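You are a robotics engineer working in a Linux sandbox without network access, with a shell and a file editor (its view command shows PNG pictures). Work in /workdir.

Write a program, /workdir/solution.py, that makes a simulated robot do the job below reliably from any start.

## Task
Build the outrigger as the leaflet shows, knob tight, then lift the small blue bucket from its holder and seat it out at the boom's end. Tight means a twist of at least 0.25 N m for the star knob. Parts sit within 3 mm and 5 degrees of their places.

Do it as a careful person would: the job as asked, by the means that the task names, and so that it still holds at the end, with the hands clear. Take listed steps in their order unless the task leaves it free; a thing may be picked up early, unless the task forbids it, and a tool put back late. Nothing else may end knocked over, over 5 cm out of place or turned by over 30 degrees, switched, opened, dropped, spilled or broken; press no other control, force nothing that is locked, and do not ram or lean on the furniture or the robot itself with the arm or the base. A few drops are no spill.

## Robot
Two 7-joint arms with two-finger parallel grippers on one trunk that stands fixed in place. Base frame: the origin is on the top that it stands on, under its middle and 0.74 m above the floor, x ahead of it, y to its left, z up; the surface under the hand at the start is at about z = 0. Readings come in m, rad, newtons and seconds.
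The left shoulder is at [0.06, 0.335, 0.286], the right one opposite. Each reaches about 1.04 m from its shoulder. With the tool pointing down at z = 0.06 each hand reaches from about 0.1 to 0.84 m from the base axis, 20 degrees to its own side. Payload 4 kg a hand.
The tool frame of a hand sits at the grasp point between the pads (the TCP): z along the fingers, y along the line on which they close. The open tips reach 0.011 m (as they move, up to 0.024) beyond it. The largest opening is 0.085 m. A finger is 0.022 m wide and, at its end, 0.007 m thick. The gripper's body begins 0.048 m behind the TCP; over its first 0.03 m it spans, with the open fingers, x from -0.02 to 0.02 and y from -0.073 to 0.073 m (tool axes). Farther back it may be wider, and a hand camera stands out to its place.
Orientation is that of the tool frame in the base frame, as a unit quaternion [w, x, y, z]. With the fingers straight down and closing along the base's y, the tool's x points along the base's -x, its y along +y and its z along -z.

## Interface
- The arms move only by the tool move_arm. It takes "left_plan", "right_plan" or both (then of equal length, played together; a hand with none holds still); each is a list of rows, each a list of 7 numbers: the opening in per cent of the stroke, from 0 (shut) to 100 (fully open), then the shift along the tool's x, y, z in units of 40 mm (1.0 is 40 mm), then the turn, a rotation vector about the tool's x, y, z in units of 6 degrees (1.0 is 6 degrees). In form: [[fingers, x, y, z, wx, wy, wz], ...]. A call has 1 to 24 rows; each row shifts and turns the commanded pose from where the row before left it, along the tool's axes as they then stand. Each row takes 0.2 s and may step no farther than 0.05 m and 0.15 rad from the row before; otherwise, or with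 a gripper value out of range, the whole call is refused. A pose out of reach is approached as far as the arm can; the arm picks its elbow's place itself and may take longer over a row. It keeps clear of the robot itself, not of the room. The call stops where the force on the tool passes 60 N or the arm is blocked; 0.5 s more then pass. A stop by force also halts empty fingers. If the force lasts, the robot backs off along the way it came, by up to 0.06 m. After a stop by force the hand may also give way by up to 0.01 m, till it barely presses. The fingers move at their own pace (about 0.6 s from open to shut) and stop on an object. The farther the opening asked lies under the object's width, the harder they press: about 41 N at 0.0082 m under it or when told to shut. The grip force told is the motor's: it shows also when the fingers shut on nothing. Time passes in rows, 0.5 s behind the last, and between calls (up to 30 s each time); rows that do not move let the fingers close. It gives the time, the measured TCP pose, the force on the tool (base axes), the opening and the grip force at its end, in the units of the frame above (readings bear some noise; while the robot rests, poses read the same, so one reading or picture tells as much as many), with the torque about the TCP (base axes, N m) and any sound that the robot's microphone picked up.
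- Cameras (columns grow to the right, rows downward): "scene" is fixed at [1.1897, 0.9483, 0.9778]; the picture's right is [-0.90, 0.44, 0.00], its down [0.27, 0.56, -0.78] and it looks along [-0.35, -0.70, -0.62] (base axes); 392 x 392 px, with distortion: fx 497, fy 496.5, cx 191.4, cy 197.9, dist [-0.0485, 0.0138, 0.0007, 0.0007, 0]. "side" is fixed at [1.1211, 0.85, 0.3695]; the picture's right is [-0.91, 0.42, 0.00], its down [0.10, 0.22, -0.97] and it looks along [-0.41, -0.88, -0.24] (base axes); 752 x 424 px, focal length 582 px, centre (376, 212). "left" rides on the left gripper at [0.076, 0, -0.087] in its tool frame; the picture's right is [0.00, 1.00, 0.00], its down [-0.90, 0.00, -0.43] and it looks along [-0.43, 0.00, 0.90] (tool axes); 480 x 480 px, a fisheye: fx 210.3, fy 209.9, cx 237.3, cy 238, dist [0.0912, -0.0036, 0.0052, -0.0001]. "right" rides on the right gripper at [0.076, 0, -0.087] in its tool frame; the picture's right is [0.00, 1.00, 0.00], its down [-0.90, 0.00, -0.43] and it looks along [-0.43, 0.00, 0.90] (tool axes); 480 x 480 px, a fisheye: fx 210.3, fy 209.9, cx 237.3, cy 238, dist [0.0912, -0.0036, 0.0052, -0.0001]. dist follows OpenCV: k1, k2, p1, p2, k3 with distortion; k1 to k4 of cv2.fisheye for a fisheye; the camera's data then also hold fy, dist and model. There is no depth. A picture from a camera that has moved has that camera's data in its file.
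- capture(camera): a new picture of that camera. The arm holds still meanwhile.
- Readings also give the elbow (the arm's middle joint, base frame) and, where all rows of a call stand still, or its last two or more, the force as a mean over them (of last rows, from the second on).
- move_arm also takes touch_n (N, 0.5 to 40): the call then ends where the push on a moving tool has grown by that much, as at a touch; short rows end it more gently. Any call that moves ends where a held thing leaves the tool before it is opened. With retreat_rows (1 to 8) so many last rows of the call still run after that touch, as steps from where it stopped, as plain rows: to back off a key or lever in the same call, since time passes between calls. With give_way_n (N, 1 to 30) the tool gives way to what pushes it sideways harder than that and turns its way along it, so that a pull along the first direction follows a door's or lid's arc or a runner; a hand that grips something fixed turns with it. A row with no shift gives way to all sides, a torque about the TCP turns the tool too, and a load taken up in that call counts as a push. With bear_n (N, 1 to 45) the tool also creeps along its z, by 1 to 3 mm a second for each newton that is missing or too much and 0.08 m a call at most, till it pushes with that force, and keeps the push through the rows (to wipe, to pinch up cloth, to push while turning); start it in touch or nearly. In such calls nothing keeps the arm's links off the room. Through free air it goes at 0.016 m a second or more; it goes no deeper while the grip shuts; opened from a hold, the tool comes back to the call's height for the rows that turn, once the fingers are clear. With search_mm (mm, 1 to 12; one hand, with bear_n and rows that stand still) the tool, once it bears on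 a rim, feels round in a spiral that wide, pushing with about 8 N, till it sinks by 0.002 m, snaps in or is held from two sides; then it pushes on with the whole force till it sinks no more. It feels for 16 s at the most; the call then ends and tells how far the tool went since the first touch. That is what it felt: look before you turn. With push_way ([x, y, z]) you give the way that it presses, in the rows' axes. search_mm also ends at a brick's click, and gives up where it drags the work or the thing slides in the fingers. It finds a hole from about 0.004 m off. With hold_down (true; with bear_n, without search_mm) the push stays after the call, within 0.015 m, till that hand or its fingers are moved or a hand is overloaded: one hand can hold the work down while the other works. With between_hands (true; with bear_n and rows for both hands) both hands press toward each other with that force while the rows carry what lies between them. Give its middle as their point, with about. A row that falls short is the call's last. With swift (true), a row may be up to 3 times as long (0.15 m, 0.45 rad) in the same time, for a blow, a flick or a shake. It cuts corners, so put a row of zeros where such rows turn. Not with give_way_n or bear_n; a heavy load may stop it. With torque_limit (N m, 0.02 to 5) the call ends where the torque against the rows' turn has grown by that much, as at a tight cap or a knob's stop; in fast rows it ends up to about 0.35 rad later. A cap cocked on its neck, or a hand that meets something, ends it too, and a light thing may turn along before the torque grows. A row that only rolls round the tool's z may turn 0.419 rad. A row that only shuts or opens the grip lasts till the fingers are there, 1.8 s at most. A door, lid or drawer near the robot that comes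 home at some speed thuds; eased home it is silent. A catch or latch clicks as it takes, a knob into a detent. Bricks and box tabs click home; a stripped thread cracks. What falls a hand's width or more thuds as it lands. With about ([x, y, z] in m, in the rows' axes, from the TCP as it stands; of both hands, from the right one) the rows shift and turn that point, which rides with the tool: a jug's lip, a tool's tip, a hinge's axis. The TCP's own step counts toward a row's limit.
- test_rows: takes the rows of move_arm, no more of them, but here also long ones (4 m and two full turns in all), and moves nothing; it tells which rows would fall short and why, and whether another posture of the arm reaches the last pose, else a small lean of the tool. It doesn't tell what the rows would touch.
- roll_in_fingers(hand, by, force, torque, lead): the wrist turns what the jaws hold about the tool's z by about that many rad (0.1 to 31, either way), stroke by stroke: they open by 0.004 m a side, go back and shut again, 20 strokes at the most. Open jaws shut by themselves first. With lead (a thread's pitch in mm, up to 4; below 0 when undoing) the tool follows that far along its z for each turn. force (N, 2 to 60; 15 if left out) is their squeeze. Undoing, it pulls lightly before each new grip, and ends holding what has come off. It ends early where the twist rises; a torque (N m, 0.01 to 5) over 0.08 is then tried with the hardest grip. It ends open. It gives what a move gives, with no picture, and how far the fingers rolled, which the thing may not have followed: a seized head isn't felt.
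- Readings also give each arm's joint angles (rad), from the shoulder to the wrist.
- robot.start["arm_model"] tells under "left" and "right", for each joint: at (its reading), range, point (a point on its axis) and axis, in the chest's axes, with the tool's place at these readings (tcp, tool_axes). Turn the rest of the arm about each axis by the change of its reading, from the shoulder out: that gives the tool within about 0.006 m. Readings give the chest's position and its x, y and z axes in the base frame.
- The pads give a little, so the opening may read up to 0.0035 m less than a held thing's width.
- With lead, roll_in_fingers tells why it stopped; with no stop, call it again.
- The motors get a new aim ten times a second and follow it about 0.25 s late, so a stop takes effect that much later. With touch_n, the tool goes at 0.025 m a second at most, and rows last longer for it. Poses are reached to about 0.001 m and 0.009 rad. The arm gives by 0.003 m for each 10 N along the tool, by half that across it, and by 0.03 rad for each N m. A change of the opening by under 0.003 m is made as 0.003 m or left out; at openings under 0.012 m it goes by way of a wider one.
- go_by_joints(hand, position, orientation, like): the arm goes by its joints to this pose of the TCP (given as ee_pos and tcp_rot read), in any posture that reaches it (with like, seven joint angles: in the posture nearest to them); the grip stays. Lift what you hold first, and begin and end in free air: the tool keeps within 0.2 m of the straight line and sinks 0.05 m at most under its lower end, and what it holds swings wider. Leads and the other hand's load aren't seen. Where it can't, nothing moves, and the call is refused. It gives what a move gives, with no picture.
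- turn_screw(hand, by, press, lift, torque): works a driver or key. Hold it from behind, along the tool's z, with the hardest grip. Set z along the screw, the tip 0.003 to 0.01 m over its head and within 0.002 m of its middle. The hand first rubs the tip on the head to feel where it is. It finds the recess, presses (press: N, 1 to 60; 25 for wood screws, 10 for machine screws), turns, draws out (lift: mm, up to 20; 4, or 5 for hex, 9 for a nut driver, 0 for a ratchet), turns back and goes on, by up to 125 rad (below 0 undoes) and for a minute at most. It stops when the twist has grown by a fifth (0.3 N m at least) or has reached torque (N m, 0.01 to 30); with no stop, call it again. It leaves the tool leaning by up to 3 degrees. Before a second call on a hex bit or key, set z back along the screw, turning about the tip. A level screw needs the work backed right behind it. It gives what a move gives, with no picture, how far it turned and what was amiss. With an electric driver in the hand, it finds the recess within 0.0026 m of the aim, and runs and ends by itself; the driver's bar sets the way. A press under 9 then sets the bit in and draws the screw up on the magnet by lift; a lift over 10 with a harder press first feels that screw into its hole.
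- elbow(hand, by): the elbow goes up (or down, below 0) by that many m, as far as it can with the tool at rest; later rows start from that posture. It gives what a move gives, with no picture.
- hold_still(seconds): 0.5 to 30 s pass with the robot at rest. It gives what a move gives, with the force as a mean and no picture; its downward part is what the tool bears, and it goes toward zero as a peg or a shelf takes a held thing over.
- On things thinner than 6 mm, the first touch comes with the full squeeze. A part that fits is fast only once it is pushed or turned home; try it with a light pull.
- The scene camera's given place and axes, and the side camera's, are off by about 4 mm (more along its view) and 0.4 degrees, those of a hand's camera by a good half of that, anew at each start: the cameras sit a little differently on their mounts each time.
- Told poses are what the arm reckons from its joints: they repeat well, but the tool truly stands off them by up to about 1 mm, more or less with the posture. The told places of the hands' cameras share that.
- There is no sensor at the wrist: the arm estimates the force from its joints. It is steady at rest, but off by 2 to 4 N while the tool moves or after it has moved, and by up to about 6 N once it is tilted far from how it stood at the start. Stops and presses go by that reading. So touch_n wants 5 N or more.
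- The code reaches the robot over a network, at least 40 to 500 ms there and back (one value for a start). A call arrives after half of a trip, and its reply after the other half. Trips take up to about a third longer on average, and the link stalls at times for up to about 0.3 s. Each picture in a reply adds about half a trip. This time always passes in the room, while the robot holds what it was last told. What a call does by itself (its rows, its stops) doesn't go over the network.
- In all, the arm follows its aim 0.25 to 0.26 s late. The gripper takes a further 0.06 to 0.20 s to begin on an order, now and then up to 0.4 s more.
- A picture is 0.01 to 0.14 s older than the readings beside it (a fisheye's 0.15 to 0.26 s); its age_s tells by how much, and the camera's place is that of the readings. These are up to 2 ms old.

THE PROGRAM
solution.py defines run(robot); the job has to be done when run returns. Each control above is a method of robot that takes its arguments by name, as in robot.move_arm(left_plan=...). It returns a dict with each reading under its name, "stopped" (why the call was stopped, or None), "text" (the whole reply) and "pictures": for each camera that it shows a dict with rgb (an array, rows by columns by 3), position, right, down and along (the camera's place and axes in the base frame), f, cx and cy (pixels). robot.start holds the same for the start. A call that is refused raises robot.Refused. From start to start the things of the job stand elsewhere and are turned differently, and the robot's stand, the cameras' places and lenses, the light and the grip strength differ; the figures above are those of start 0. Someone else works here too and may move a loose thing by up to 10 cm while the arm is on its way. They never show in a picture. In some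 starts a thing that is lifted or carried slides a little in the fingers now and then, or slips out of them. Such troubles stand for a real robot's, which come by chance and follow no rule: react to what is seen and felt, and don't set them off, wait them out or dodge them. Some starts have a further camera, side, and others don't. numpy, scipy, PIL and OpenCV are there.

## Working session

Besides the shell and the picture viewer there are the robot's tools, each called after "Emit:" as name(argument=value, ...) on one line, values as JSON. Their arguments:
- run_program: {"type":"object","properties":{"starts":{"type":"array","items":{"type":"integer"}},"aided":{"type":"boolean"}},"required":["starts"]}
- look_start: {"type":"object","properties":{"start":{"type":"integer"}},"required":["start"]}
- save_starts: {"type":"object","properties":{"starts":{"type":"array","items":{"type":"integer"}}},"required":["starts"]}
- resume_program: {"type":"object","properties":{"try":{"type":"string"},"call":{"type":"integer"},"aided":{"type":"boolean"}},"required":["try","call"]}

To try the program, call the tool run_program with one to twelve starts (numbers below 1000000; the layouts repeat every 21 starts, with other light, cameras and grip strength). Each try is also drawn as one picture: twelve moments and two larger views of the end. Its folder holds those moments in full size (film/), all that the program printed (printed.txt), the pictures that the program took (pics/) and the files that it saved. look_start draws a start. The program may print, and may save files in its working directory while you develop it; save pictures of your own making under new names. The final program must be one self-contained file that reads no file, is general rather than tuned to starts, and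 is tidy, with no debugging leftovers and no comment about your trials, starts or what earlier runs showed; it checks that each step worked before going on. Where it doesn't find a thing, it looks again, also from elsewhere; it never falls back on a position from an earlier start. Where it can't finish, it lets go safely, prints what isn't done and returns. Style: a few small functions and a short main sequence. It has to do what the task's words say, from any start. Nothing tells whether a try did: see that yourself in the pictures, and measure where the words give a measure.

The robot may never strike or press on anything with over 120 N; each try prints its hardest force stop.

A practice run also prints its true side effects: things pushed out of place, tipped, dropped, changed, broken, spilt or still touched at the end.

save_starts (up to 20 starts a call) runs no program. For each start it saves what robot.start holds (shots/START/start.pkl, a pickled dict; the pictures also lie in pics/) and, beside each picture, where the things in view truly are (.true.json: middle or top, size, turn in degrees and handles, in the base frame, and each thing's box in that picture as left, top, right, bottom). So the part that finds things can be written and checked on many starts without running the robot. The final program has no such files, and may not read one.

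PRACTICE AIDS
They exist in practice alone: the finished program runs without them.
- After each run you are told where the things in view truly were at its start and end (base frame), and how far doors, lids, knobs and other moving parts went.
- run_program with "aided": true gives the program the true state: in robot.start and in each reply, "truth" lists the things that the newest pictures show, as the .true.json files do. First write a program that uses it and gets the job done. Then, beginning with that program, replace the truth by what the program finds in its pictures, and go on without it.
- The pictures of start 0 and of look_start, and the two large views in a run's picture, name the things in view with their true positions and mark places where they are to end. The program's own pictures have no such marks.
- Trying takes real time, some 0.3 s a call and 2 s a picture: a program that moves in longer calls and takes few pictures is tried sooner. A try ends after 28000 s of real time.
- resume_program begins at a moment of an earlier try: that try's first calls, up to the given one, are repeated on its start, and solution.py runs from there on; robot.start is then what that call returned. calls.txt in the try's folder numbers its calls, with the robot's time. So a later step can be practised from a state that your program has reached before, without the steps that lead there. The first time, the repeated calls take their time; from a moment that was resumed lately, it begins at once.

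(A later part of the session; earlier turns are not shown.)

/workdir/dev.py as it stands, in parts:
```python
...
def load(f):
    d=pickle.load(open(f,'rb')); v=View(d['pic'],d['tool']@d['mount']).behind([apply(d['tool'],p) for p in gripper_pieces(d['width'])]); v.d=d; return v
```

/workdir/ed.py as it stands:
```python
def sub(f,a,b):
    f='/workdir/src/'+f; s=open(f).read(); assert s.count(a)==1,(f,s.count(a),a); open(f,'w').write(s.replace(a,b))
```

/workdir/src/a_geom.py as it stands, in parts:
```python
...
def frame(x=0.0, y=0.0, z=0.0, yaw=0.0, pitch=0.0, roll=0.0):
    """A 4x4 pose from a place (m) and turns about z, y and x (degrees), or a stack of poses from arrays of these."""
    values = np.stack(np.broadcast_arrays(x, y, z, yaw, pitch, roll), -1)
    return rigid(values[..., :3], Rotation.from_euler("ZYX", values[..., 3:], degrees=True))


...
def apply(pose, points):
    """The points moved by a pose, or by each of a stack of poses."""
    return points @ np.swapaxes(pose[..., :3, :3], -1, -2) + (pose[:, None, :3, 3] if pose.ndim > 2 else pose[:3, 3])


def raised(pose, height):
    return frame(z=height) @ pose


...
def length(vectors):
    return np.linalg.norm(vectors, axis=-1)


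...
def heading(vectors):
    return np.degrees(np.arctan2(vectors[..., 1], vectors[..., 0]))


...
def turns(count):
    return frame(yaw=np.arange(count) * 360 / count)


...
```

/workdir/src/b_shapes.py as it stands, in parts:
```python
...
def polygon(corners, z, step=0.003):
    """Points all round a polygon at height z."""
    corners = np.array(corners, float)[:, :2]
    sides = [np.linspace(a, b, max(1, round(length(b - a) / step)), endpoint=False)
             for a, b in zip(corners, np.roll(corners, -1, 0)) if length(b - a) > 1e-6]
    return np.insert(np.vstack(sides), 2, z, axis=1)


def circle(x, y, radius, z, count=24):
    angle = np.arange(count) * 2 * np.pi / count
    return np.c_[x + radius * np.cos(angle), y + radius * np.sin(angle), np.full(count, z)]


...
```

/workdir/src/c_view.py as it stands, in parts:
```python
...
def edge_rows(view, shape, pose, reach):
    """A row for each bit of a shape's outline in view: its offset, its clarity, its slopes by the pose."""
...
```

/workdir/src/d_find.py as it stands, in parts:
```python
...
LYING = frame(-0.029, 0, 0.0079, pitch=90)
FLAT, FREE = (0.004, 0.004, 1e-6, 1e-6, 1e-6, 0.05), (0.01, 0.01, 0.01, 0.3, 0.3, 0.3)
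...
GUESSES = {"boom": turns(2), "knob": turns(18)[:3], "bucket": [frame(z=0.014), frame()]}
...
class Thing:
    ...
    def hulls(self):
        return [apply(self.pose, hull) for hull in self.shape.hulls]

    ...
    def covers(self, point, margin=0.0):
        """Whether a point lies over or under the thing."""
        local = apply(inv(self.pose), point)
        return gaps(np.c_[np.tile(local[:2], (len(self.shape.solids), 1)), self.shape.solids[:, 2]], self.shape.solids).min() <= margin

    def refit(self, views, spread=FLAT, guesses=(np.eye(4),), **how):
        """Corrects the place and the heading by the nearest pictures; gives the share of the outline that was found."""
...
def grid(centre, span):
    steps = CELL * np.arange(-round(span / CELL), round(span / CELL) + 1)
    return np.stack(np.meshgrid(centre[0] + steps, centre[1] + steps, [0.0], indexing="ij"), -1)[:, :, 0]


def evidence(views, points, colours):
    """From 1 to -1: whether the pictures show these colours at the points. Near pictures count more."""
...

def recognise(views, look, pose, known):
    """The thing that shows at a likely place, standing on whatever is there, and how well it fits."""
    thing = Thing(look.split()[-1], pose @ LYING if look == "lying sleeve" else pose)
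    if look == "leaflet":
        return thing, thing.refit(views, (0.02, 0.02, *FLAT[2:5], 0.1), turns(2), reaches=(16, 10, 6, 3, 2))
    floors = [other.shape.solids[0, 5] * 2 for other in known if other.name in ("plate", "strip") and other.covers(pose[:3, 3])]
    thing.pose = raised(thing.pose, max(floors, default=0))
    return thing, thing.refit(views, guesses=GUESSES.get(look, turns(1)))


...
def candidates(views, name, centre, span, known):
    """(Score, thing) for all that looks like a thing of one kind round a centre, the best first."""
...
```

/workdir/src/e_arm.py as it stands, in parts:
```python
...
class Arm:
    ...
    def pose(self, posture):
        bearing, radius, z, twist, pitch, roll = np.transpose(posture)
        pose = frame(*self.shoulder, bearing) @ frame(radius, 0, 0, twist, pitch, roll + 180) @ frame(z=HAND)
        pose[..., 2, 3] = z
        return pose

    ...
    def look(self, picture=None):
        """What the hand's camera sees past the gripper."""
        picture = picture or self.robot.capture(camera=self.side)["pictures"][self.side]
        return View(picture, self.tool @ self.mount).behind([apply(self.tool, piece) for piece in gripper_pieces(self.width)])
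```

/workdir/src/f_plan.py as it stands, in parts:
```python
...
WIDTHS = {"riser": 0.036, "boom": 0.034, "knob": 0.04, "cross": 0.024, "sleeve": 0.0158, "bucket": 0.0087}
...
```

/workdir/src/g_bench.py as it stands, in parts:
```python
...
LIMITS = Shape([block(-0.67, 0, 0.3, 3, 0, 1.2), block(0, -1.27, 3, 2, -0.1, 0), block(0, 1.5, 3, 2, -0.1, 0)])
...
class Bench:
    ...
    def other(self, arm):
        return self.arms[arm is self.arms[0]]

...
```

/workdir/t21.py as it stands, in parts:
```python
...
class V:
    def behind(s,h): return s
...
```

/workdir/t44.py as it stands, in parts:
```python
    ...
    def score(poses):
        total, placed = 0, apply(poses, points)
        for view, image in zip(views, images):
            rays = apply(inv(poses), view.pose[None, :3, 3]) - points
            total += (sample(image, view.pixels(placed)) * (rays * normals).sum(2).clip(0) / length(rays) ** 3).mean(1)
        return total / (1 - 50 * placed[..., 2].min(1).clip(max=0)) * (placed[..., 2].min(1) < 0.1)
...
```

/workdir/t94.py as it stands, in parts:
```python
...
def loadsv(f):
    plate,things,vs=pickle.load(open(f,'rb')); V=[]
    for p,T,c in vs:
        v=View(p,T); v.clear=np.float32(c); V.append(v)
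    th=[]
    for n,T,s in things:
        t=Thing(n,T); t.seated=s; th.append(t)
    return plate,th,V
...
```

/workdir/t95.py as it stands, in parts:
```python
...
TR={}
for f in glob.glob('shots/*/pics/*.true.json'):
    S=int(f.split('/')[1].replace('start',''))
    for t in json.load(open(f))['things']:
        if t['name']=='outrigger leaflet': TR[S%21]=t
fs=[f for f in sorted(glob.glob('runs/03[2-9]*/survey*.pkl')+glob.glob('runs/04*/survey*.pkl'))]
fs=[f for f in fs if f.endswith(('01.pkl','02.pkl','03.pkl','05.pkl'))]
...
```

```bash
cd /workdir && cat src/g_bench.py && grep -n -i "leaflet" src/*.py && cat t94.py
```

```text
# ---------------------------------------------------------------- the bench

# Places to look down from, in the plate's frame: a first round, then one from elsewhere and lower.
STATIONS = [[(-0.22, -0.08, 0.32), (0.04, -0.1, 0.32), (0.28, -0.06, 0.32), (0.48, 0.0, 0.32), (0.15, 0.14, 0.32)],
            [(-0.25, 0.15, 0.32), (-0.1, -0.2, 0.2), (0.16, -0.2, 0.2), (0.45, -0.2, 0.2), (0.4, 0.2, 0.32), (0.2, 0.05, 0.24)]]
# Out of bounds, in the plate's frame: the wall behind it, what lies beyond the table's edge, and all that is far off.
LIMITS = Shape([block(-0.67, 0, 0.3, 3, 0, 1.2), block(0, -1.27, 3, 2, -0.1, 0), block(0, 1.5, 3, 2, -0.1, 0)])
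TABLE = polygon([(-0.45, -0.27), (0.7, -0.27), (0.7, 0.5), (-0.45, 0.5)], 0, 0.02)
COUNTS = {"leaflet": 1, "bucket": 1, "strip": 1, "cross": 1, "knob": 1, "boom": 1, "riser": 1, "sleeve": 4}


class Bench:
    """Both arms, and what is known of the things on the table."""

    def __init__(self, robot):
        self.robot, self.things, self.earlier, self.views = robot, [], [], []
        self.arms = [Arm(robot, side) for side in ("left", "right")]
        columns = [post(*arm.shoulder[:2], 0.055, 0, 0.35) for arm in self.arms]
        self.fixtures = [Thing("trunk", np.eye(4), Shape(columns + [post(0, 0, 0.06, 0, 0.14), post(0, 0, 0.025, 0, 1.0)]))]

    def named(self, name, seated=None):
        return [thing for thing in self.things if thing.name == name and seated in (None, thing.seated)]

    def other(self, arm):
        return self.arms[arm is self.arms[0]]

    def obstacles(self, *but, more=()):
        return Obstacles([thing for thing in self.fixtures + self.things if thing not in but] + list(more))

    def cross_to(self, arm, target, lowest=0.0):
        """Takes an arm to a pose, clear of the things; the other arm makes way or is gone round."""
        idle, mouth = self.other(arm), next((thing.pose[:2, 3] for thing in self.named("bucket") if thing is not arm.load), None)
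        path = route(arm, target, self.obstacles(arm.load), lowest, mouth)
        load = apply(arm.held, arm.load.shape.skin[::4]) if arm.load else np.zeros((0, 3))
        swept = np.vstack([np.vstack([arm.bulk(pose), np.insert(apply(pose, load), 3, 0, axis=1)]) for pose in path])
        if idle.load or not make_way(idle, swept, self.obstacles(more=[arm_as_thing(arm)])):
            path = route(arm, target, self.obstacles(arm.load, more=[arm_as_thing(idle)]), lowest, mouth)
        arm.play(path)
        if arm.stopped:
            raise Trouble(arm.stopped.split(";")[0].split(": ")[-1])

    def way_out(self, arm):
        """The level shift that best takes a load out from under the work, so that it can rise; as a rule none."""
        points = apply(raised(arm.tool, 0.006), np.vstack([finger_points(arm.width)[::3], apply(arm.held, surface(arm.load.shape)[0])]))
        things, work = self.obstacles(arm.load), Obstacles([thing for thing in self.things if thing.seated])

        def rubbing(shift):
            level = np.mean([np.sum(things.distances(points + share * shift) < 0.003) for share in np.linspace(0.1, 1, 10)])
            upward = sum(np.sum(work.distances(points + shift + z * UP) < 0.005) for z in np.arange(0, 0.12, 0.01))
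            return (1 + level) * length(shift) + upward / 100

        shifts = np.vstack([0 * UP] + [circle(0, 0, radius, 0, 12) for radius in (0.015, 0.03, 0.05, 0.08, 0.12)])
        return min(shifts, key=rubbing) if rubbing(0 * UP) else 0 * UP

    def travel(self, arm, target, lowest=0.0):
        """Takes an arm to a pose in the posture that the plans count on: facing forward, the elbow high.

        It turns to face forward with its upper arm upright, where that sweeps the least room."""
        if arm.mirrored() and not arm.load:
            with contextlib.suppress(Trouble, self.robot.Refused):
                self.cross_to(arm, arm.pose((arm.posture(arm.aim)[0], 0.33, 0.42, 0, 0, 0)))
                arm.face_forward()
        self.cross_to(arm, target, lowest)
        arm.raise_elbow()

    def look_over(self, point):
        """A picture, if one can be had, with a hand's camera over a point and its tool at that height."""
        obstacles, options = self.obstacles(), []
        for arm, twist, turn, z in itertools.product(self.arms, (0, -60, 60), (0, -15, 15), {point[2], max(point[2], 0.32)}):
            out = point[:2] - arm.shoulder[:2]
            pose = arm.above(arm.pose((heading(out) + turn, max(length(out) - 0.07, 0.33), z, twist, 0, 0)), 0)
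            cost = length((pose @ arm.mount)[:2, 3] - point[:2]) + 0.02 * arm.strain(pose) + (z - point[2]) / 2
            if cost < np.inf and obstacles.clearance(arm, pose, finger_points(STROKE)) > 0.03:
                options.append((cost, arm, pose))
        for _, arm, pose in sorted(options, key=lambda option: option[0])[:6]:
            with contextlib.suppress(Trouble):
                self.travel(arm, pose, pose[2, 3])
                return [arm.look().behind(arm_as_thing(self.other(arm)).hulls())]
        return []

    def look_past(self, arm, part):
        """What a hand's camera sees of a part, past others of its kind and past the work that overhangs it."""
        hulls = [hull for thing in self.things if thing is not part for hull in thing.hulls()
                 if thing.name == part.name or thing.seated and hull[:, 2].min() > part.middle()[2]]
        return arm.look().behind(hulls)

    def look_at(self, thing):
        return self.look_over(np.array([*thing.middle()[:2], np.vstack(thing.hulls())[:, 2].max() + 0.165]))

    def find_plate(self):
        """Finds the fixed plate, which sets the place of the work and its limits."""
        pictures, hands = self.robot.start["pictures"], [arm.side for arm in self.arms]
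        views = [arm.look(pictures[arm.side]) for arm in self.arms] + [View(pictures[key]) for key in pictures if key not in hands]
        for x, y in ((0.45, 0), (0.4, -0.3), (0.4, 0.3), (0.3, -0.5), (0.3, 0.5), (0, 0)):
            share, self.plate = plate_in(views)
            if share > 0.75:
                self.things, self.plate.seated = [self.plate], True
                return self.fixtures.append(Thing("limits", self.plate.pose, LIMITS))
            views += self.look_over(np.array([x, y, 0.32])) if x else []
        raise Trouble("the plate was not found")

    def survey(self):
        """Looks over the table and finds anew all that is loose; looks again from elsewhere for what is missing."""
        self.views, self.earlier = [], list(self.things)
        for stations in STATIONS:
            for station in stations:
                self.views += self.look_over(apply(self.plate.pose, np.array(station)))
            self.sort_out(self.views)
            if all(len(self.named(name)) == count for name, count in COUNTS.items() if name != "strip"):
                return

    def sort_out(self, views):
        """Finds the loose things in pictures, the large ones first, so that what they hide is left out."""
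        self.things = [thing for thing in self.things if thing.seated or thing.name == "holder"]
        built = [hull for thing in self.things if thing.name in WIDTHS for hull in thing.hulls()]
        views = [view.behind(built) for view in views]
        if not built:
            self.plate.refit(views)
        for name, count in COUNTS.items():
            if len(self.named(name)) < count:
                self.find(views, name, count)
            for lost in self.earlier:
                if lost.name == name and name in WIDTHS and len(self.named(name)) < count and not self.stayed(lost, self.things):
                    self.things += self.inspect(lost, self.views)
            if name != "strip":
                views = [view.behind([hull for thing in self.named(name, False) for hull in thing.hulls()]) for view in views]

    @staticmethod
    def stayed(thing, others):
        return any(other.name == thing.name and not other.tumbled and apart(other.pose, thing.pose) < 0.006 for other in others)

    def find(self, views, name, count):
        """Adds the things of one kind that pictures show. A doubtful one has to pass a closer look.

        A part that has moved may have turned over, which does not show from above."""
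        for score, thing in candidates(views, name, apply(self.plate.pose, np.array([0.12, 0, 0])), 0.62, self.things + self.fixtures):
            if score < 0.16 or len(self.named(name)) == count:
                return
            if taken(thing.middle(), self.things + self.fixtures):
                continue
            if name in WIDTHS and name != "sleeve" and len(self.earlier) > 1 and not self.stayed(thing, self.earlier):
                self.things += self.inspect(thing, self.views)
            elif name in ("leaflet", "bucket") or score > 0.5 and not thing.lies() or thing.refit(self.look_at(thing)) > 0.6:
                self.things.append(thing)
                if name == "bucket":
                    turn_to_handle(views + self.look_at(thing), thing)
                if name == "bucket" and thing.pose[2, 3] > 0.007:
                    self.things = [other for other in self.things if other.name != "holder"] + [Thing("holder", raised(thing.pose, -0.014))]

    def bare(self, views, name):
        """Pictures of the table top alone, less the leaflet and the known things that share a colour with a part."""
        known = self.things + [thing for thing in self.earlier if not self.named(thing.name) and thing.name != name]
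        alike = [other for other in LOOKS if other == "leaflet" or set(LOOKS[other][0].split()) & set(LOOKS[name][0].split())]
        hulls = [hull for thing in known if thing.name in alike for hull in thing.hulls()]
        return [view.within(apply(self.plate.pose, TABLE)).behind(hulls) for view in views]

    def inspect(self, thing, views=()):
        """Looks from three sides where a part is guessed to be, or where pictures show it near there; gives it, if so, as a list."""
        if views:
            views = sorted(views, key=lambda view: length(view.pose[:3, 3] - thing.middle()))[:3]
            share, thing = fallen(views, self.bare(views, thing.name), thing)
            if share < 0.4:
                return []
        x, y, z = thing.middle()
        height = max(0.13 + thing.shape.radius / 2, z + 0.12) + 0.1 * (thing.name == "bucket")
        close = [view for turn in turns(3) for view in self.look_over(apply(frame(x, y, height) @ turn, np.array([0.11, 0, 0])))]
        close = [*close, *views][:3]
        share, thing = fallen(close, self.bare(close, thing.name), thing) if len(close) > 1 else (0, thing)
        if share > 0.55 and thing.name == "bucket":
            turn_to_handle(close, thing)
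        return [thing] if share > 0.55 and not taken(thing.middle(), self.named(thing.name)) else []

    def free_spots(self, thing, goal, reserved):
        """(Pose, cost) seats on bare table amid the known things, clear of them and of reserved room; the roomy and near first."""
        outline = cv2.convexHull(np.float32([other.pose[:2, 3] for other in self.things] + [arm.shoulder[:2] for arm in self.arms]))
        obstacles, spots = self.obstacles(thing, more=reserved), []
        foot = np.unique((thing.shape.skin * (100, 100, 0)).round(), axis=0) / 100
        for cell in grid(goal[:3, 3], 0.6)[::7, ::7].reshape(-1, 3):
            if cv2.pointPolygonTest(outline, tuple(cell[:2]), True) > 0.01 and obstacles.distances(cell[None]) > 0.02:
                poses, way = frame(*cell) @ turns(12), length(cell - goal[:3, 3]) + length(cell - thing.middle()) / 2
                rooms = obstacles.distances(apply(poses, foot).reshape(-1, 3)).reshape(12, -1).min(1)
                bare = evidence(self.views, apply(poses, foot), "table").min(1) > 0
                spots += [(pose, 3 * way + 50 * max(0.04 - room, 0)) for pose, room in zip(poses[bare], rooms[bare]) if room > 0.012]
        spots.sort(key=lambda spot: spot[1])
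        return [(pose, cost - spots[0][1]) for pose, cost in spots[:150]]
src/b_shapes.py:133:        # The leaflet's foot is drawn in a little: a finger may brush it to fetch what has slid against it.
src/b_shapes.py:134:        "leaflet": Shape([block(0, 0.004 + 0.26 * z, 0.42, 0.185 - 0.52 * z, z - 0.01, z + 0.01) for z in np.arange(14) * 0.02],
src/d_find.py:8:         "leaflet": ("pale", [0.001], range(0, 360, 4)),
src/d_find.py:100:    if look == "leaflet":
src/d_find.py:118:        for pose, score in itertools.islice(places, {"leaflet": 16, "sleeve": 10}.get(look, 6)):
src/g_bench.py:9:COUNTS = {"leaflet": 1, "bucket": 1, "strip": 1, "cross": 1, "knob": 1, "boom": 1, "riser": 1, "sleeve": 4}
src/g_bench.py:143:            elif name in ("leaflet", "bucket") or score > 0.5 and not thing.lies() or thing.refit(self.look_at(thing)) > 0.6:
src/g_bench.py:151:        """Pictures of the table top alone, less the leaflet and the known things that share a colour with a part."""
src/g_bench.py:153:        alike = [other for other in LOOKS if other == "leaflet" or set(LOOKS[other][0].split()) & set(LOOKS[name][0].split())]
src/h_job.py:3:# Each part in the leaflet's order: what it goes on, its seat there, and how far above that it enters.
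from dev import *
def loadsv(f):
    plate,things,vs=pickle.load(open(f,'rb')); V=[]
    for p,T,c in vs:
        v=View(p,T); v.clear=np.float32(c); V.append(v)
    th=[]
    for n,T,s in things:
        t=Thing(n,T); t.seated=s; th.append(t)
    return plate,th,V
if __name__=='__main__':
    plate,th,V=loadsv('runs/043_start4038/survey03.pkl')
    old=[t for t in th if t.name=='leaflet'][0]
    built=[h for t in th if t.seated and t.name in WIDTHS for h in t.hulls()]; V=[v.behind(built) for v in V]
    known=[t for t in th if t.seated or t.name=='holder']
    import itertools
    for k,(pose,score) in enumerate(itertools.islice(likely_places(V,'leaflet',apply(plate,np.array([0.12,0,0])),0.62),24)):
        t,share=recognise(V,'leaflet',pose,known); print(k,P(inv(plate)@pose)[[0,1,5]].round(),f'{score:.2f}',taken(pose[:3,3],known),P(inv(plate)@t.pose)[[0,1,5]].round(),f'{share:.2f}')
    t,share=recognise(V,'leaflet',old.pose,known); print('old',P(inv(plate)@t.pose)[[0,1,5]].round(),share)
    mont([draw(v,[('leaflet',old.pose)],1) for v in V],3,'v/m.png',0.9)
```

```bash
cd /workdir && cat src/h_job.py
```

```text
# ---------------------------------------------------------------- handling parts

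# Each part in the leaflet's order: what it goes on, its seat there, and how far above that it enters.
Step = collections.namedtuple("Step", "name base seat entry")
STEPS = [Step("riser", "plate", frame(z=0.012), 0.067), Step("boom", "plate", frame(0.07, 0, 0.044), 0.035),
         Step("knob", "plate", frame(-0.045, 0, 0.0633), 0.016), Step("cross", "boom", frame(0.135, 0, 0.012), 0.013),
         *[Step("sleeve", "cross", frame(*pin), 0.034) for pin in PINS], Step("bucket", "cross", frame(z=0.014), 0.058)]
# How a part may have slid in the fingers, the least first, each with the share of its outline that is good enough.
SLIDES = [([frame()], 0.7)] + [([frame(x, 0, z, pitch=pitch) for x in (-0.006, 0, 0.006) for z in (0, 0.006, 0.012)
                                 for pitch in range(-most, most + 1, 5)], 0.5) for most in (10, 35)]


def still_held(arm):
    return abs(arm.width + 0.001 - arm.span) < 0.004


def measure_hold(bench, arm):
    """Sees how the load lies in the fingers; gives the picture with the load masked.

    One picture tells little about depth, so the farther a slide, the more clearly it has to fit better than a sag."""
    if not still_held(arm):
        raise Trouble(f"the {arm.load.name} is not in the fingers")
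    view, small = bench.look_past(arm, arm.load), arm.load.name in ("sleeve", "knob")
    spread = (0.002, 0.0002, 0.003, 0.003, 0.02, 0.003) if small else (0.002, 0.0005, 0.002, 0.03, 0.04, 0.01)
    pads = arm.tool @ frame(pitch=np.degrees(np.arctan2(-arm.tool[2, 0], -arm.tool[2, 2])))
    local, spins = inv(pads) @ arm.tool @ arm.held, turns(36)[:6] if arm.load.name == "knob" else turns(1)
    outline = max((Moved(arm.load.shape, local @ spin) for spin in spins), key=lambda outline: fit([view], outline, pads, spread)[1])
    pose, share = fit([view], outline, pads, (0.0001, *spread[1:]), reaches=(2, 1.5))
    for slides, enough in SLIDES:
        slid, other_share = best_fit([view], outline, [pads @ slide for slide in slides], spread)
        if other_share > share + 0.07 + 8 * apart(slid, pose):
            pose, share = slid, other_share
        if max(share, other_share) > enough:
            arm.load.pose = pose @ local
            arm.held = inv(arm.tool) @ arm.load.pose
            return view.behind(arm.load.hulls())
    raise Trouble(f"the {arm.load.name} lies askew in the fingers")


def hover(bench, arm, grasp, pose):
    """Brings a hand over a pose, opened for a grasp there."""
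    arm.span = grasp.span
    arm.opening = arm.wide = 100 * grasp.wide / STROKE
    bench.travel(arm, arm.above(backed(pose, 0.05), 0))


def reach_down(arm, pose):
    """Lowers the open fingers round a part."""
    arm.slide(backed(pose, 0.025))
    arm.slide(pose, touch_n=10)
    if apart(arm.tool, pose) > 0.003:
        raise Trouble("the fingers met something on their way down")


def pick_up(bench, plan):
    """Looks at a part from close by, grips it and lifts it."""
    arm, thing = plan.arm, plan.thing
    hover(bench, arm, plan.grasp, plan.pick)
    before = thing.pose
    if thing.refit([bench.look_past(arm, thing)]) < 0.45 or apart(before, thing.pose) > 0.012:
        raise Trouble(f"the {thing.name} is not where it was")
    reach_down(arm, thing.pose @ inv(before) @ plan.pick)
    arm.grip(0)
    arm.load, arm.held, arm.origin = thing, plan.held, arm.tool
    if not still_held(arm):
        raise Trouble(f"the fingers missed the {thing.name}")
    lift, shift = lift_for(thing), bench.way_out(arm)
    if shift.any():
        arm.slide(raised(arm.aim, 0.006))
        arm.slide(frame(*shift) @ arm.aim, touch_n=10)
    arm.slide(raised(arm.aim, lift))


def hand_over(bench, give, take):
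    """Holds a part up and has the other hand take it."""
    giver, taker = give.arm, take.arm
    bench.travel(giver, give.place)
    if not still_held(giver):
        raise Trouble(f"the {give.thing.name} is not in the fingers")
    hover(bench, taker, take.grasp, backed(take.pick @ frame(z=-0.11), -0.05))
    taker.slide(take.pick @ frame(z=-0.03))
    taker.slide(take.pick, touch_n=8)
    if apart(taker.tool, take.pick) < 0.004:
        taker.grip(0)
    leaver = giver if still_held(taker) else taker
    if leaver is giver:
        taker.load, taker.held, taker.origin = give.thing, inv(taker.tool) @ giver.tool @ giver.held, take.place
    leaver.load = None
    leaver.grip(leaver.wide)
    leaver.slide(leaver.aim @ frame(z=-0.11))
    if leaver is taker:
        raise Trouble(f"the {taker.side} hand could not take the {give.thing.name}")


def height_over(arm, seat):
    return (arm.tool @ arm.held)[2, 3] - seat[2, 3]


def lower_onto(arm, seat, entry, home):
    """Lowers the load to within home of its seat, feeling round for the hole at need; tells whether it can be let go.

    A load that has strayed far in the search may have sunk beside its pin."""
    arm.slide(raised(seat, entry + 0.006) @ inv(arm.held), touch_n=12)
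    for searches in range(3, -1, -1):
        if height_over(arm, seat) > 0.001:
            arm.slide(raised(arm.aim, -height_over(arm, seat) - 0.001), touch_n=8)
        if not still_held(arm):
            return True
        if length((arm.load.pose - seat)[:2, 3]) > 0.0055:
            return False
        if height_over(arm, seat) < home:
            return True
        if searches:
            arm.play([arm.aim], bear_n=8, search_mm=4, push_way=(-arm.tool[2, :3]).tolist())
    return False


def let_go(arm):
    """Opens the fingers and draws them up and clear."""
    arm.load = None
    arm.grip(arm.wide)
    arm.slide(backed(arm.aim, 0.025))
    arm.slide(arm.above(arm.aim, 0.03))


def settle(bench, boom):
    """Presses the boom down between its studs, on which it may have wedged, and sideways against both to square it."""
    middle = Thing("boom", boom.pose @ frame(-0.07, 0, 0.0045))
    plan = plan_move(bench.arms, middle, [(middle.pose, 0)], 0.02, bench.obstacles(boom))
    if plan:
        hover(bench, plan.arm, plan.grasp, plan.pick)
        reach_down(plan.arm, plan.pick)
        plan.arm.grip(0)
        plan.arm.slide(raised(plan.arm.aim, -0.0045), touch_n=10)
        plan.arm.slide(frame(*0.002 * boom.pose[:3, 1]) @ plan.arm.aim)
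        let_go(plan.arm)
    return plan and plan.arm


def sits_on(views, thing, seat):
    """Whether pictures show a part on its seat; the part's pose is set to what they show.

    Pins and studs centre the other parts, but the bucket has play between the sleeves."""
    thing.pose = seat
    share = thing.refit(views, guesses=GUESSES["knob"] if thing.name == "knob" else turns(1))
    return share > 0.6 and apart(thing.pose, seat) < (0.0027 if thing.name == "bucket" else 0.004)


def put_down(bench, plan, entry, base=None):
    """Takes the load to the planned place, which goes with its base or is on the table, and lets it go there.

    A sleeve that is on its pin slides home by itself; to press or pull on it would lever the cross off."""
    arm, thing, planned = plan.arm, plan.arm.load, plan.place @ plan.held
    home = 0.02 if not base else entry - 0.008 if thing.name == "sleeve" else 0.003
    bench.travel(arm, arm.above(planned @ inv(arm.held), entry + 0.025))
    for _ in range(3):
        view, seat, seen = measure_hold(bench, arm), planned, copy.copy(base)
        if base and seen.refit([view], (0.001, 0.001, *FLAT[2:5], 0.005)) > 0.45:
            seat = seen.pose @ inv(base.pose) @ planned
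        if lower_onto(arm, seat, entry, home):
            let_go(arm)
            thing.pose = seat
            return
        arm.slide(raised(arm.aim, entry + 0.02 - height_over(arm, seat)))
    raise Trouble(f"the {thing.name} did not go onto its seat")


def carry(bench, plan, entry, base=None):
    """Takes a part to the planned place and sees it resting there."""
    thing, last = plan.thing, plan.then or plan
    plan.arm.shunned += [plan.pick, plan.place]
    pick_up(bench, plan)
    measure_hold(bench, plan.arm)
    if plan.then:
        hand_over(bench, plan, plan.then)
    put_down(bench, last, entry, base)
    nearest = base and thing.name == "boom" and settle(bench, thing) or last.arm
    if thing.tumbled and not base:
        bench.things.remove(thing)
        bench.things += bench.inspect(thing)
    elif not sits_on([nearest.look()], thing, thing.pose):
        raise Trouble(f"the {thing.name} is not on its seat")
    plan.arm.shunned.clear()


def set_aside(bench, thing, goal, crowded=()):
    """Puts a part on a free spot of the table, near a goal and far from crowded parts, and upright if that can be done."""
    reserved = footprints(bench, itertools.takewhile(lambda step: step.name != thing.name, STEPS))
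    reserved += [Thing(part.name, part.pose, Shape(part.shape.solids + (0, 0, 0, 0, 0, 0.07, 0.07))) for part in crowded]
    spots, obstacles = bench.free_spots(thing, goal, reserved), bench.obstacles(thing)
    if not spots:
        return False
    plan = plan_move(bench.arms, thing, spots, 0.01, obstacles)
    if not plan and thing.tumbled:
        plan = plan_handover(bench.arms, thing, spots, obstacles)
    if not plan and thing.pose[2, 2] < 0.7:
        plan = plan_move(bench.arms, thing, [(spot @ thing.attitude(), cost) for spot, cost in spots], 0.01, obstacles)
    if plan:
        carry(bench, plan, 0.01)
    return bool(plan)


def rake_in(bench, bar):
    """Draws a bar that lies across the arms' reach nearer, with two open finger tips behind it; tells whether it could."""
    arm, across = min(bench.arms, key=lambda arm: length(arm.shoulder - bar.middle())), unit(np.cross(UP, bar.pose[:3, 0]))
    inward, others = across * np.sign(across @ (arm.shoulder - bar.middle())), bench.obstacles(bar)
    pulls = list(itertools.takewhile(lambda pull: others.distances(apply(bar.pose, surface(bar.shape)[0]) + pull * inward).min() > 0.01,
                                     (0.02, 0.03, 0.04, 0.05, 0.06)))
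    behind = frame(*bar.middle()[:2], 0.002, heading(-inward))
    rakes = [grasp_at(behind @ frame(0.03 + lean / 2400, y), STROKE, lean, margin=0) for y in (0, -0.025, 0.025) for lean in (15, 25, 35)]
    poses = np.array([rake.pose for rake in rakes])
    _, pose = best_pose(arm, poses, strains(arm, poses, 0.02), rakes[0], bench.obstacles())
    if pose is None or not pulls:
        return False
    hover(bench, arm, rakes[0], pose)
    reach_down(arm, pose)
    arm.slide(frame(*(pulls[-1] + 0.005) * inward) @ pose, touch_n=12)
    arm.slide(raised(frame(*-0.004 * inward) @ arm.aim, 0.05))
    bench.survey()
    return True


# ---------------------------------------------------------------- the job

def seat_of(bench, step):
    """Where a part belongs, by its base as that was seen or as it is to stand."""
    bases = bench.named(step.base, seated=True)
    return (bases[0].pose if bases else seat_of(bench, next(other for other in STEPS if other.name == step.base))) @ step.seat


def footprints(bench, steps):
    """The parts of these steps on their seats, drawn out down to the table."""
    def drawn_out(step):
        solids = SHAPES[step.name].solids + (0, 0, -0.1, 0, 0, 0.1, 0)
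        return Thing(step.name, seat_of(bench, step), Shape(solids))
    return [drawn_out(step) for step in steps]


def plan_step(bench, step):
    """The best plan to bring one of the loose parts of a step to its seat, or None."""
    seat, count = seat_of(bench, step), SYMMETRY[step.name]
    seats = [(seat @ turn, 0) for turn in turns(count)]
    if step.name == "bucket":
        seat[:3, :3] = bench.plate.pose[:3, :3]
        seats = [(seat @ turn, 3 * (k > 0)) for k, turn in enumerate(turns(8))]
    plans = [plan_move(bench.arms, thing, seats, step.entry, bench.obstacles(thing))
             for thing in bench.named(step.name, False) if step.name == "bucket" or not thing.tumbled]
    return min(filter(None, plans), key=lambda plan: plan.cost, default=None)


def near(things, others, gap):
    """Those of the things that come within a gap of the others."""
    return [thing for thing in things if Obstacles(others).distances(np.vstack(thing.hulls())).min() < gap]


def fit_part(bench, step):
    """Clears a part's seat, then brings the part there, by way of the table if no one grasp will do well."""
    regrasp = step.name != "bucket"
    for _ in range(8):
        parts, seat = bench.named(step.name, seated=False), seat_of(bench, step)
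        if not parts:
            raise Trouble(f"no {step.name} was found")
        loose = [thing for name in WIDTHS if name not in (step.name, "bucket") for thing in bench.named(name, seated=False)]
        if any(set_aside(bench, thing, thing.pose) for thing in near(loose, footprints(bench, [step]), 0.02)):
            continue
        plan = plan_step(bench, step)
        if plan and plan.cost > 3.5 and regrasp and set_aside(bench, plan.thing, seat):
            regrasp = False
        elif plan:
            carry(bench, plan, step.entry, bench.named(step.base)[0])
            plan.thing.seated = True
            return plan.thing
        elif not (any(set_aside(bench, part, seat) for part in parts) or step.name in ("riser", "boom") and rake_in(bench, parts[0])
                  or any(set_aside(bench, thing, thing.pose, parts) for thing in near(loose, parts, 0.08))):
            break
    raise Trouble(f"there is no way to bring the {step.name} to its seat")


def twist_up(arm, by, torque):
    """Rolls the knob on in the fingers; tells whether its twist rose to the torque."""
    arm.read(arm.robot.roll_in_fingers(hand=arm.side, by=by, force=15, torque=torque, lead=1.25))
    return "rose to the torque" in arm.stopped and arm.width > 0.03


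def tighten(bench, knob):
    """Turns the knob down its stud till it bears, then gives it a last, harder turn."""
    grasp = grasp_at(frame(z=0.003), WIDTHS["knob"])
    poses = [knob.pose @ turn @ grasp.pose for turn in turns(24)]
    for arm, pose in sorted(itertools.product(bench.arms, poses), key=lambda option: option[0].strain(option[1]))[:3]:
        with contextlib.suppress(Trouble):
            hover(bench, arm, grasp, pose)
            reach_down(arm, pose)
            tight = any(twist_up(arm, by, 0.3) and (twist_up(arm, 1, 0.5) or twist_up(arm, 1, 0.35)) for by in (15, 15, 15, 8))
            arm.slide(raised(arm.aim, 0.06))
            if tight:
                knob.pose = raised(knob.pose, -0.0073)
                return
        free_hands(bench)
    raise Trouble("the knob did not come tight")


def free_hands(bench):
    """Sets a part that is still held back where it came from, and raises the open hands."""
    for arm in bench.arms:
        with contextlib.suppress(Trouble):
            if arm.load and still_held(arm) and length((arm.aim - arm.origin)[:2, 3]) > 0.01:
                bench.travel(arm, arm.above(arm.origin, 0.06))
                arm.slide(raised(arm.origin, 0.02), touch_n=8)
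        with contextlib.suppress(Trouble):
            if arm.load and still_held(arm):
                arm.slide(raised(arm.aim, -apply(arm.tool @ arm.held, arm.load.shape.skin)[:, 2].min() - 0.005), touch_n=8)
        with contextlib.suppress(Trouble):
            if arm.opening == 0:
                let_go(arm)
            if arm.tool[2, 3] < 0.2:
                arm.slide(arm.above(arm.aim, 0.2 - arm.tool[2, 3]))


def do_step(bench, step):
    """Fits a part; after a mishap it frees the hands, looks at the seat and over the table, and tries again."""
    for attempts in range(9, -1, -1):
        try:
            return fit_part(bench, step)
        except (Trouble, bench.robot.Refused) as trouble:
            if not attempts:
                raise
            print(f"Looking again: {trouble}.")
        free_hands(bench)
        part = Thing(step.name, seat_of(bench, step))
        part.seated = sits_on(bench.look_at(part), part, part.pose)
        bench.things += [part] * int(part.seated)
        bench.survey()
        if part.seated:
            return part


def run(robot):
    bench, to_do = Bench(robot), list(STEPS)
    try:
        bench.find_plate()
        bench.survey()
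        while to_do:
            part = do_step(bench, to_do[0])
            if part.name == "knob":
                tighten(bench, part)
            to_do.pop(0)
        print("The outrigger is built, the knob is tight and the bucket is seated.")
    except (Trouble, robot.Refused) as trouble:
        print(f"Stopped: {trouble}. Not done: {', '.join(step.name for step in to_do)}.")
    free_hands(bench)
```

```bash
cd /workdir && sed -n 95,150p src/b_shapes.py && cat ed.py && cat t21.py && python3 - <<'E'
import pickle,numpy as np
out=pickle.load(open('v/leaf0.pkl','rb'))+pickle.load(open('v/leaf1.pkl','rb'))
print(len(out))
t=[];f=[]
for n,C in out:
    ok=[c for c in C if c[0]]; no=[c for c in C if not c[0]]
    s=lambda c:c[4]*c[5]
    t.append(max(map(s,ok))); f.append(max(map(s,no),default=0))
t=np.array(t);f=np.array(f)
print(np.percentile(t,[0,1,5,50,100]),np.percentile(f,[0,50,95,99,100]),np.sort(t/np.maximum(f,1e-3))[:6])
E
```

```text
# The bucket's hanging handle is the first half of this ring, a point for each degree.
HANDLE = apply(frame(z=0.12, yaw=1.5, roll=25), circle(0, 0, 1, 0, 360) * (0.086, -0.094, 0))


def faces(solid, tint):
    """The edges of a box's faces, its top and its underside first."""
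    x, y, z, a, b, c, _ = solid
    sides = [(frame(roll=roll), (a, b, c)) for roll in (0, 180)] + [(frame(roll=roll), (a, c, b)) for roll in (90, -90)]
    sides += [(frame(pitch=pitch), (c, b, a)) for pitch in (90, -90)]
    return [(apply(frame(x, y, z) @ turn, polygon([(u, v), (-u, v), (-u, -v), (u, -v)], w)), tint) for turn, (u, v, w) in sides]


def holes(xs, radius, depth):
    return [edge for x in xs for edge in [(circle(x, 0, radius, depth), DARK), (circle(x, 0, radius, 0)[::-1], DARK)]]


def make_shapes():
    """The things on the table, each with its origin in the middle of its underside."""
    lobes = circle(0, 0, 0.0173 + 0.0029 * abs(np.cos(np.arange(48) * np.pi / 8)) ** 3, 0.017, 48)
    arm = np.array([(24.7, -12, 0), (77, -12, 0), (82.7, -9.7, 0), (85, -4, 0), (85, 4, 0), (82.7, 9.7, 0), (77, 12, 0),
                    (24.7, 12, 0), (19.5, 19.5, 0)]) / 1000
    cross = np.vstack([apply(turn, arm) for turn in turns(4)])
    sheet = apply(frame(y=-0.0965, roll=60), polygon([(-0.21, 0), (0.21, 0), (0.21, 0.304), (-0.21, 0.304)], 0, 0.01))
    return {
        "plate": Shape([PLATE, post(-0.045, 0, 0.004, 0, 0.079), post(0.045, 0, 0.004, 0, 0.0595)],
                       [(rims(PLATE)[0], PALE), (rims(LABEL)[0], YELLOW)]),
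        "riser": Shape([RISER], faces(RISER, ANY) + holes((-0.045, 0.045), 0.0045, 0.032)),
        "boom": Shape([BOOM, block(0.135, 0, 0.016, 0.016, 0.012, 0.025)], faces(BOOM, ANY)[:2] + holes((-0.115, -0.025), 0.0045, 0.012)),
        "knob": Shape([post(0, 0, 0.02, 0, 0.018)], [((lobes, lobes - 0.012 * UP), RED)] + holes([0], 0.004, 0.018)),
        "cross": Shape(CROSS + [post(x, y, 0.003, 0.014, 0.048) for x, y, _ in PINS],
                       [((polygon(cross, 0.014), polygon(cross, 0)), ORANGE), *faces(block(0, 0, 0.0166, 0.0166, 0, 0.014), DARK)[:2]]),
        "sleeve": Shape([SLEEVE], [(rims(SLEEVE), DARK)] + holes([0], 0.0036, 0.058)),
        "bucket": Shape([post(0, 0, 0.064, 0, 0.05), post(0, 0, 0.071, 0.05, 0.095), post(0, 0, 0.08, 0.095, 0.136)]
                        + [post(x, y, 0.007, z - 0.006, z + 0.006) for x, y, z in HANDLE[:181:18]],
                        [((circle(0, 0, 0.079, 0.135, 96), circle(0, 0, 0.079, 0.131, 96)), BLUE)]),
        "holder": Shape([block(0, 0, 0.17, 0.17, 0, 0.014), post(0, 0, 0.07, 0, 0.059)]
                        + [post(x, y, 0.008, 0, 0.059) for radius in (0.078, 0.093) for x, y, _ in circle(0, 0, radius, 0, 8)[1::2]]),
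        "strip": Shape([STRIP, block(0, 0, 0.16, 0.008, 0, 0.026)], [(rims(STRIP)[0], PALE)]),
        # The leaflet's foot is drawn in a little: a finger may brush it to fetch what has slid against it.
        "leaflet": Shape([block(0, 0.004 + 0.26 * z, 0.42, 0.185 - 0.52 * z, z - 0.01, z + 0.01) for z in np.arange(14) * 0.02],
                         [(sheet, PALE)]),
        "lying sleeve": Shape([block(0, 0, 0.058, 0.0158, 0, 0.0158)]),
    }


SHAPES = make_shapes()

# Straight edges of the open gripper's outline in its own camera (tool frame, mm; one half).
JAW_EDGES = np.array([
    [11.0, -47.34, 7.73, 11.0, -41.44, 7.41], [8.67, -42.6, 11.21, -8.23, -42.6, 11.37],
    [-11.0, -42.6, 6.38, -11.0, -42.6, -21.16], [6.86, -55.95, -22.36, 6.96, -55.79, -2.42],
    [12.31, -69.54, -69.72, 12.02, -73.42, -41.86], [16.68, -30.34, -47.59, 16.6, -20.63, -58.92],
    [17.21, -28.14, -68.35, 17.19, -37.51, -57.35], [-11.43, -58.44, -64.63, -11.37, -61.61, -39.83],
    [10.5, -12.24, -48.26, 10.26, -6.99, -48.22], [8.05, -37.36, -73.95, 8.19, -31.24, -65.58]]) / 1000
CAMERA_MOUNT = frame(0.0757, 0, -0.0867, pitch=-25.48) @ frame(yaw=90)

def sub(f,a,b):
    f='/workdir/src/'+f; s=open(f).read(); assert s.count(a)==1,(f,s.count(a),a); open(f,'w').write(s.replace(a,b))
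# the whole program's motions on true layouts, with no robot and no pictures
from sv import *
import dev
class R:
    class Refused(Exception): pass
out=[]; rows=[0]
def fplay(s,poses,**how):
    for p in poses:
        if not s.reaches(p) and length(s.links(p)[2]-s.shoulder)>0.733: out.append('UNREACH')
    tw=s.posture_now()[3]
    for p in poses: t=s.posture(p)[3]; tw=t+360*round((tw-t)/360)
    rows[0]+=len(poses)+5
    s.tool=s.aim=poses[-1]; s.stopped=''; s.joints=[s.winding*np.radians(s.posture(s.tool)[0]),.4,0,0,0,0,s.winding*np.radians(tw)]; s.elbow=s.links(s.tool)[1]
    s.width=s.opening*STROKE/100
    if s.opening==0: s.width=s.span
    if s.load: s.load.pose=s.tool@s.held
CUR=[None]
_route=dev.route
def route(arm,*a,**k):
    t=time.time(); p=_route(arm,*a,**k)
    if arm.load and len(a)>3 and a[3] is not None:
        d=min(length((q@arm.held)[:2,3]-a[3]) for q in p)
        if d<.115: out.append(f'OVER{d:.3f}')
    if time.time()-t>1.5: out.append(f'slow{time.time()-t:.0f}')
    return p
dev.route=route
Arm.play=fplay; Arm.mirrored=lambda s:False; Arm.raise_elbow=lambda s:None
class V:
    def behind(s,h): return s
Arm.look=lambda s,p=None:V(); Thing.refit=lambda s,*a,**k:1.0
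Bench.look_past=lambda b,a,t:V(); dev.measure_hold=lambda b,a:V(); dev.twist_up=lambda *a:True; dev.camera_mount=lambda p:CAMERA_MOUNT
dev.evidence=lambda v,p,c:np.ones(p.shape[:-1])
_carry=dev.carry
def carry(bench,plan,entry,base=None):
    a=plan.arm; tilt=np.degrees(np.arccos(min(1,-plan.pick[2,2]))); CUR[0]=plan.thing
    out.append(f"{plan.thing.name[:4]}{'' if base else '>TABLE'}:{a.side[0]} c{plan.cost:.1f}"+(f" t{tilt:.0f}" if tilt>9 else '')+(f" r{abs(np.degrees(np.arcsin(plan.pick[2,1]))):.0f}" if abs(plan.pick[2,1])>.01 and plan.thing.name!='bucket' else ''))
    _carry(bench,plan,entry,base)
dev.carry=carry
_settle=dev.settle
def settle(b,t):
    _pm=dev.plan_move; L=[]
    def pm(*a,**k):
        p=_pm(*a,**k); L.append(p); return p
    dev.plan_move=pm; r=_settle(b,t); dev.plan_move=_pm; p=L[-1]
    out.append('NOSETTLE' if not p else f"settle:{p.arm.side[0]} c{p.cost:.1f} t{np.degrees(np.arccos(min(1,-p.pick[2,2]))):.0f} r{abs(np.degrees(np.arcsin(p.pick[2,1]))):.0f}")
    return r
dev.settle=settle
_rake=dev.rake_in
def rake(b,t):
    P0=[]; _sl=Arm.slide
    def sl(a,target,*x,**k): P0.append(target); _sl(a,target,*x,**k)
    Arm.slide=sl; Bench.survey=lambda b:None
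    try: r=_rake(b,t)
    finally: Arm.slide=_sl
    if r:
        d=(P0[2]-P0[1])[:3,3]; t.pose=frame(*d*(1-.005/length(d)))@t.pose; gap=Obstacles([t]).distances(apply(P0[2],finger_points(STROKE))).min()
        out.append(f'RAKE {length(d)*1000:.0f} t{np.degrees(np.arccos(-P0[1][2,2])):.0f} gap{gap*1000:.1f}')
    else: out.append('norake')
    return r
dev.rake_in=rake
def bench_for(i,things=None):
    r=R(); r.start=start(i); b=Bench(r); b.plate=Thing('plate',PL[i%21]); b.plate.seated=True
    b.fixtures.append(Thing("limits", b.plate.pose, LIMITS))
    b.things=[b.plate]
    n=sum(len(b.look_over(apply(b.plate.pose,np.array(s)))) for s in STATIONS[0])
    if n<5: out.append(f'views {n}')
    b.things=[b.plate]+(things or true_things(i if i<42 else i%21))
    if not b.named('holder'): b.things.append(Thing('holder',raised(b.named('bucket')[0].pose,-.014)))
    return b
def whole(i,things=None):
    t0=time.time(); out.clear(); rows[0]=0; b=bench_for(i,things); ok=True
    try:
        for st in STEPS:
            p=fit_part(b,st)
            if st.name=='knob': tighten(b,p)
    except Trouble as e: out.append('FAIL '+str(e)); ok=False
    return ok,f"{i} "+' | '.join(out)+f' ({time.time()-t0:.0f}s, {rows[0]} rows)',b
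if __name__=='__main__':
    for i in map(int,sys.argv[1:]): print(whole(i)[1],flush=True)
173
[ 64.60794568  67.05161071  79.47830545 158.19333851 364.55418801] [ 17.81974006  69.5276469  120.68379077 152.89749444 168.99514037] [1.42471596 1.4311118  1.55059509 1.56594921 1.58722523 1.61536261]
```

```bash
cd /workdir && cat > e3.py <<'E'
from ed import sub
sub('b_shapes.py','''HANDLE = apply(frame(z=0.12, yaw=1.5, roll=25), circle(0, 0, 1, 0, 360) * (0.086, -0.094, 0))
''','''HANDLE = apply(frame(z=0.12, yaw=1.5, roll=25), circle(0, 0, 1, 0, 360) * (0.086, -0.094, 0))
# The plane of the leaflet's sheet, from the middle of its lower edge.
SHEET = frame(y=-0.0965, roll=60)
''')
sub('b_shapes.py','apply(frame(y=-0.0965, roll=60), polygon(','apply(SHEET, polygon(')
sub('d_find.py','''def recognise(views, look, pose, known):
    """The thing that shows at a likely place, standing on whatever is there, and how well it fits."""
    thing = Thing(look.split()[-1], pose @ LYING if look == "lying sleeve" else pose)
    if look == "leaflet":
        return thing, thing.refit(views, (0.02, 0.02, *FLAT[2:5], 0.1), turns(2), reaches=(16, 10, 6, 3, 2))
    floors = [other.shape.solids[0, 5] * 2 for other in known if other.name in ("plate", "strip") and other.covers(pose[:3, 3])]
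    thing.pose = raised(thing.pose, max(floors, default=0))
    return thing, thing.refit(views, guesses=GUESSES.get(look, turns(1)))
''','''def leaflet_near(views, pose):
    """(Score, leaflet) near a likely place, by how much of its outline all pictures show and how pale its sheet is in them."""
    leaflet = Thing("leaflet", pose)
    leaflet.refit(views, (0.02, 0.02, *FLAT[2:5], 0.1), turns(2), reaches=(16, 10, 6, 3, 2))
    offset, clarity = np.vstack([edge_rows(view, leaflet.shape, leaflet.pose, 1.5) for view in views]).T[:2]
    page = apply(leaflet.pose @ SHEET, grid((0, 0.152), 0.14)[::5, ::5] * (1.43, 1, 0))
    return np.sum((clarity > 0.1) & (abs(offset) < 1)) / 200 * evidence(views, page, "pale").mean(), leaflet


def recognise(views, look, pose, score, known):
    """(Score, thing) for what shows at a likely place, standing on whatever is there; its fit weighs the place's score."""
    if look == "leaflet":
        return leaflet_near(views, pose)
    thing = Thing(look.split()[-1], pose @ LYING if look == "lying sleeve" else pose)
    floors = [other.shape.solids[0, 5] * 2 for other in known if other.name in ("plate", "strip") and other.covers(pose[:3, 3])]
    thing.pose = raised(thing.pose, max(floors, default=0))
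    return score * thing.refit(views, guesses=GUESSES.get(look, turns(1))), thing
''')
sub('d_find.py','''        for pose, score in itertools.islice(places, {"leaflet": 16, "sleeve": 10}.get(look, 6)):
            thing, share = recognise(views, look, pose, known)
            found.append((score * share, thing))
''','''        found += [recognise(views, look, *place, known) for place in itertools.islice(places, {"leaflet": 16, "sleeve": 10}.get(look, 6))]
''')
E
PYTHONPATH=. python3 e3.py && cat > t96.py <<'E'
from t94 import *
import json
TR={}
for f in glob.glob('shots/*/pics/*.true.json'):
    S=int(f.split('/')[1].replace('start',''))
    for t in json.load(open(f))['things']:
        if t['name']=='outrigger leaflet': TR[S%21]=t
fs=[f for f in sorted(glob.glob('runs/03[2-9]*/survey*.pkl')+glob.glob('runs/04*/survey*.pkl'))]
fs=[f for f in fs if f.endswith(('01.pkl','02.pkl','03.pkl','05.pkl'))]
part=int(sys.argv[1]); R=[]
for f in fs[part::2]:
    S=int(f.split('/')[1].split('start')[1]); tr=TR[S%21]
    plate,th,V=loadsv(f)
    if len(V)<2: continue
    built=[h for t in th if t.seated and t.name in WIDTHS for h in t.hulls()]; V=[v.behind(built) for v in V]
    known=[t for t in th if t.seated or t.name=='holder']+[Thing('limits',plate,LIMITS)]
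    C=candidates(V,'leaflet',apply(plate,np.array([0.12,0,0])),0.62,known)
    s,t=C[0]
    e=length(t.pose[:2,3]-tr['centre'][:2]); a=abs((heading(t.pose[:3,0])-tr['yaw']+90)%180-90)
    R.append((s,e,a))
    if e>.02 or a>5 or s<.25: print(f,round(s,2),round(e,3),round(a,1),flush=True)
R=np.array(R); print(len(R),R.min(0),np.median(R,0),R.max(0))
E
(timeout 560 python3 t96.py 0 > v/o1.txt 2>&1 & timeout 560 python3 t96.py 1 > v/o2.txt 2>&1; wait); cat v/o1.txt v/o2.txt
```

```text
86 [0.37 0.   0.  ] [0.82 0.   0.23] [1.87 0.01 2.54]
87 [0.33 0.   0.  ] [0.85 0.   0.27] [1.71 0.01 2.42]
```

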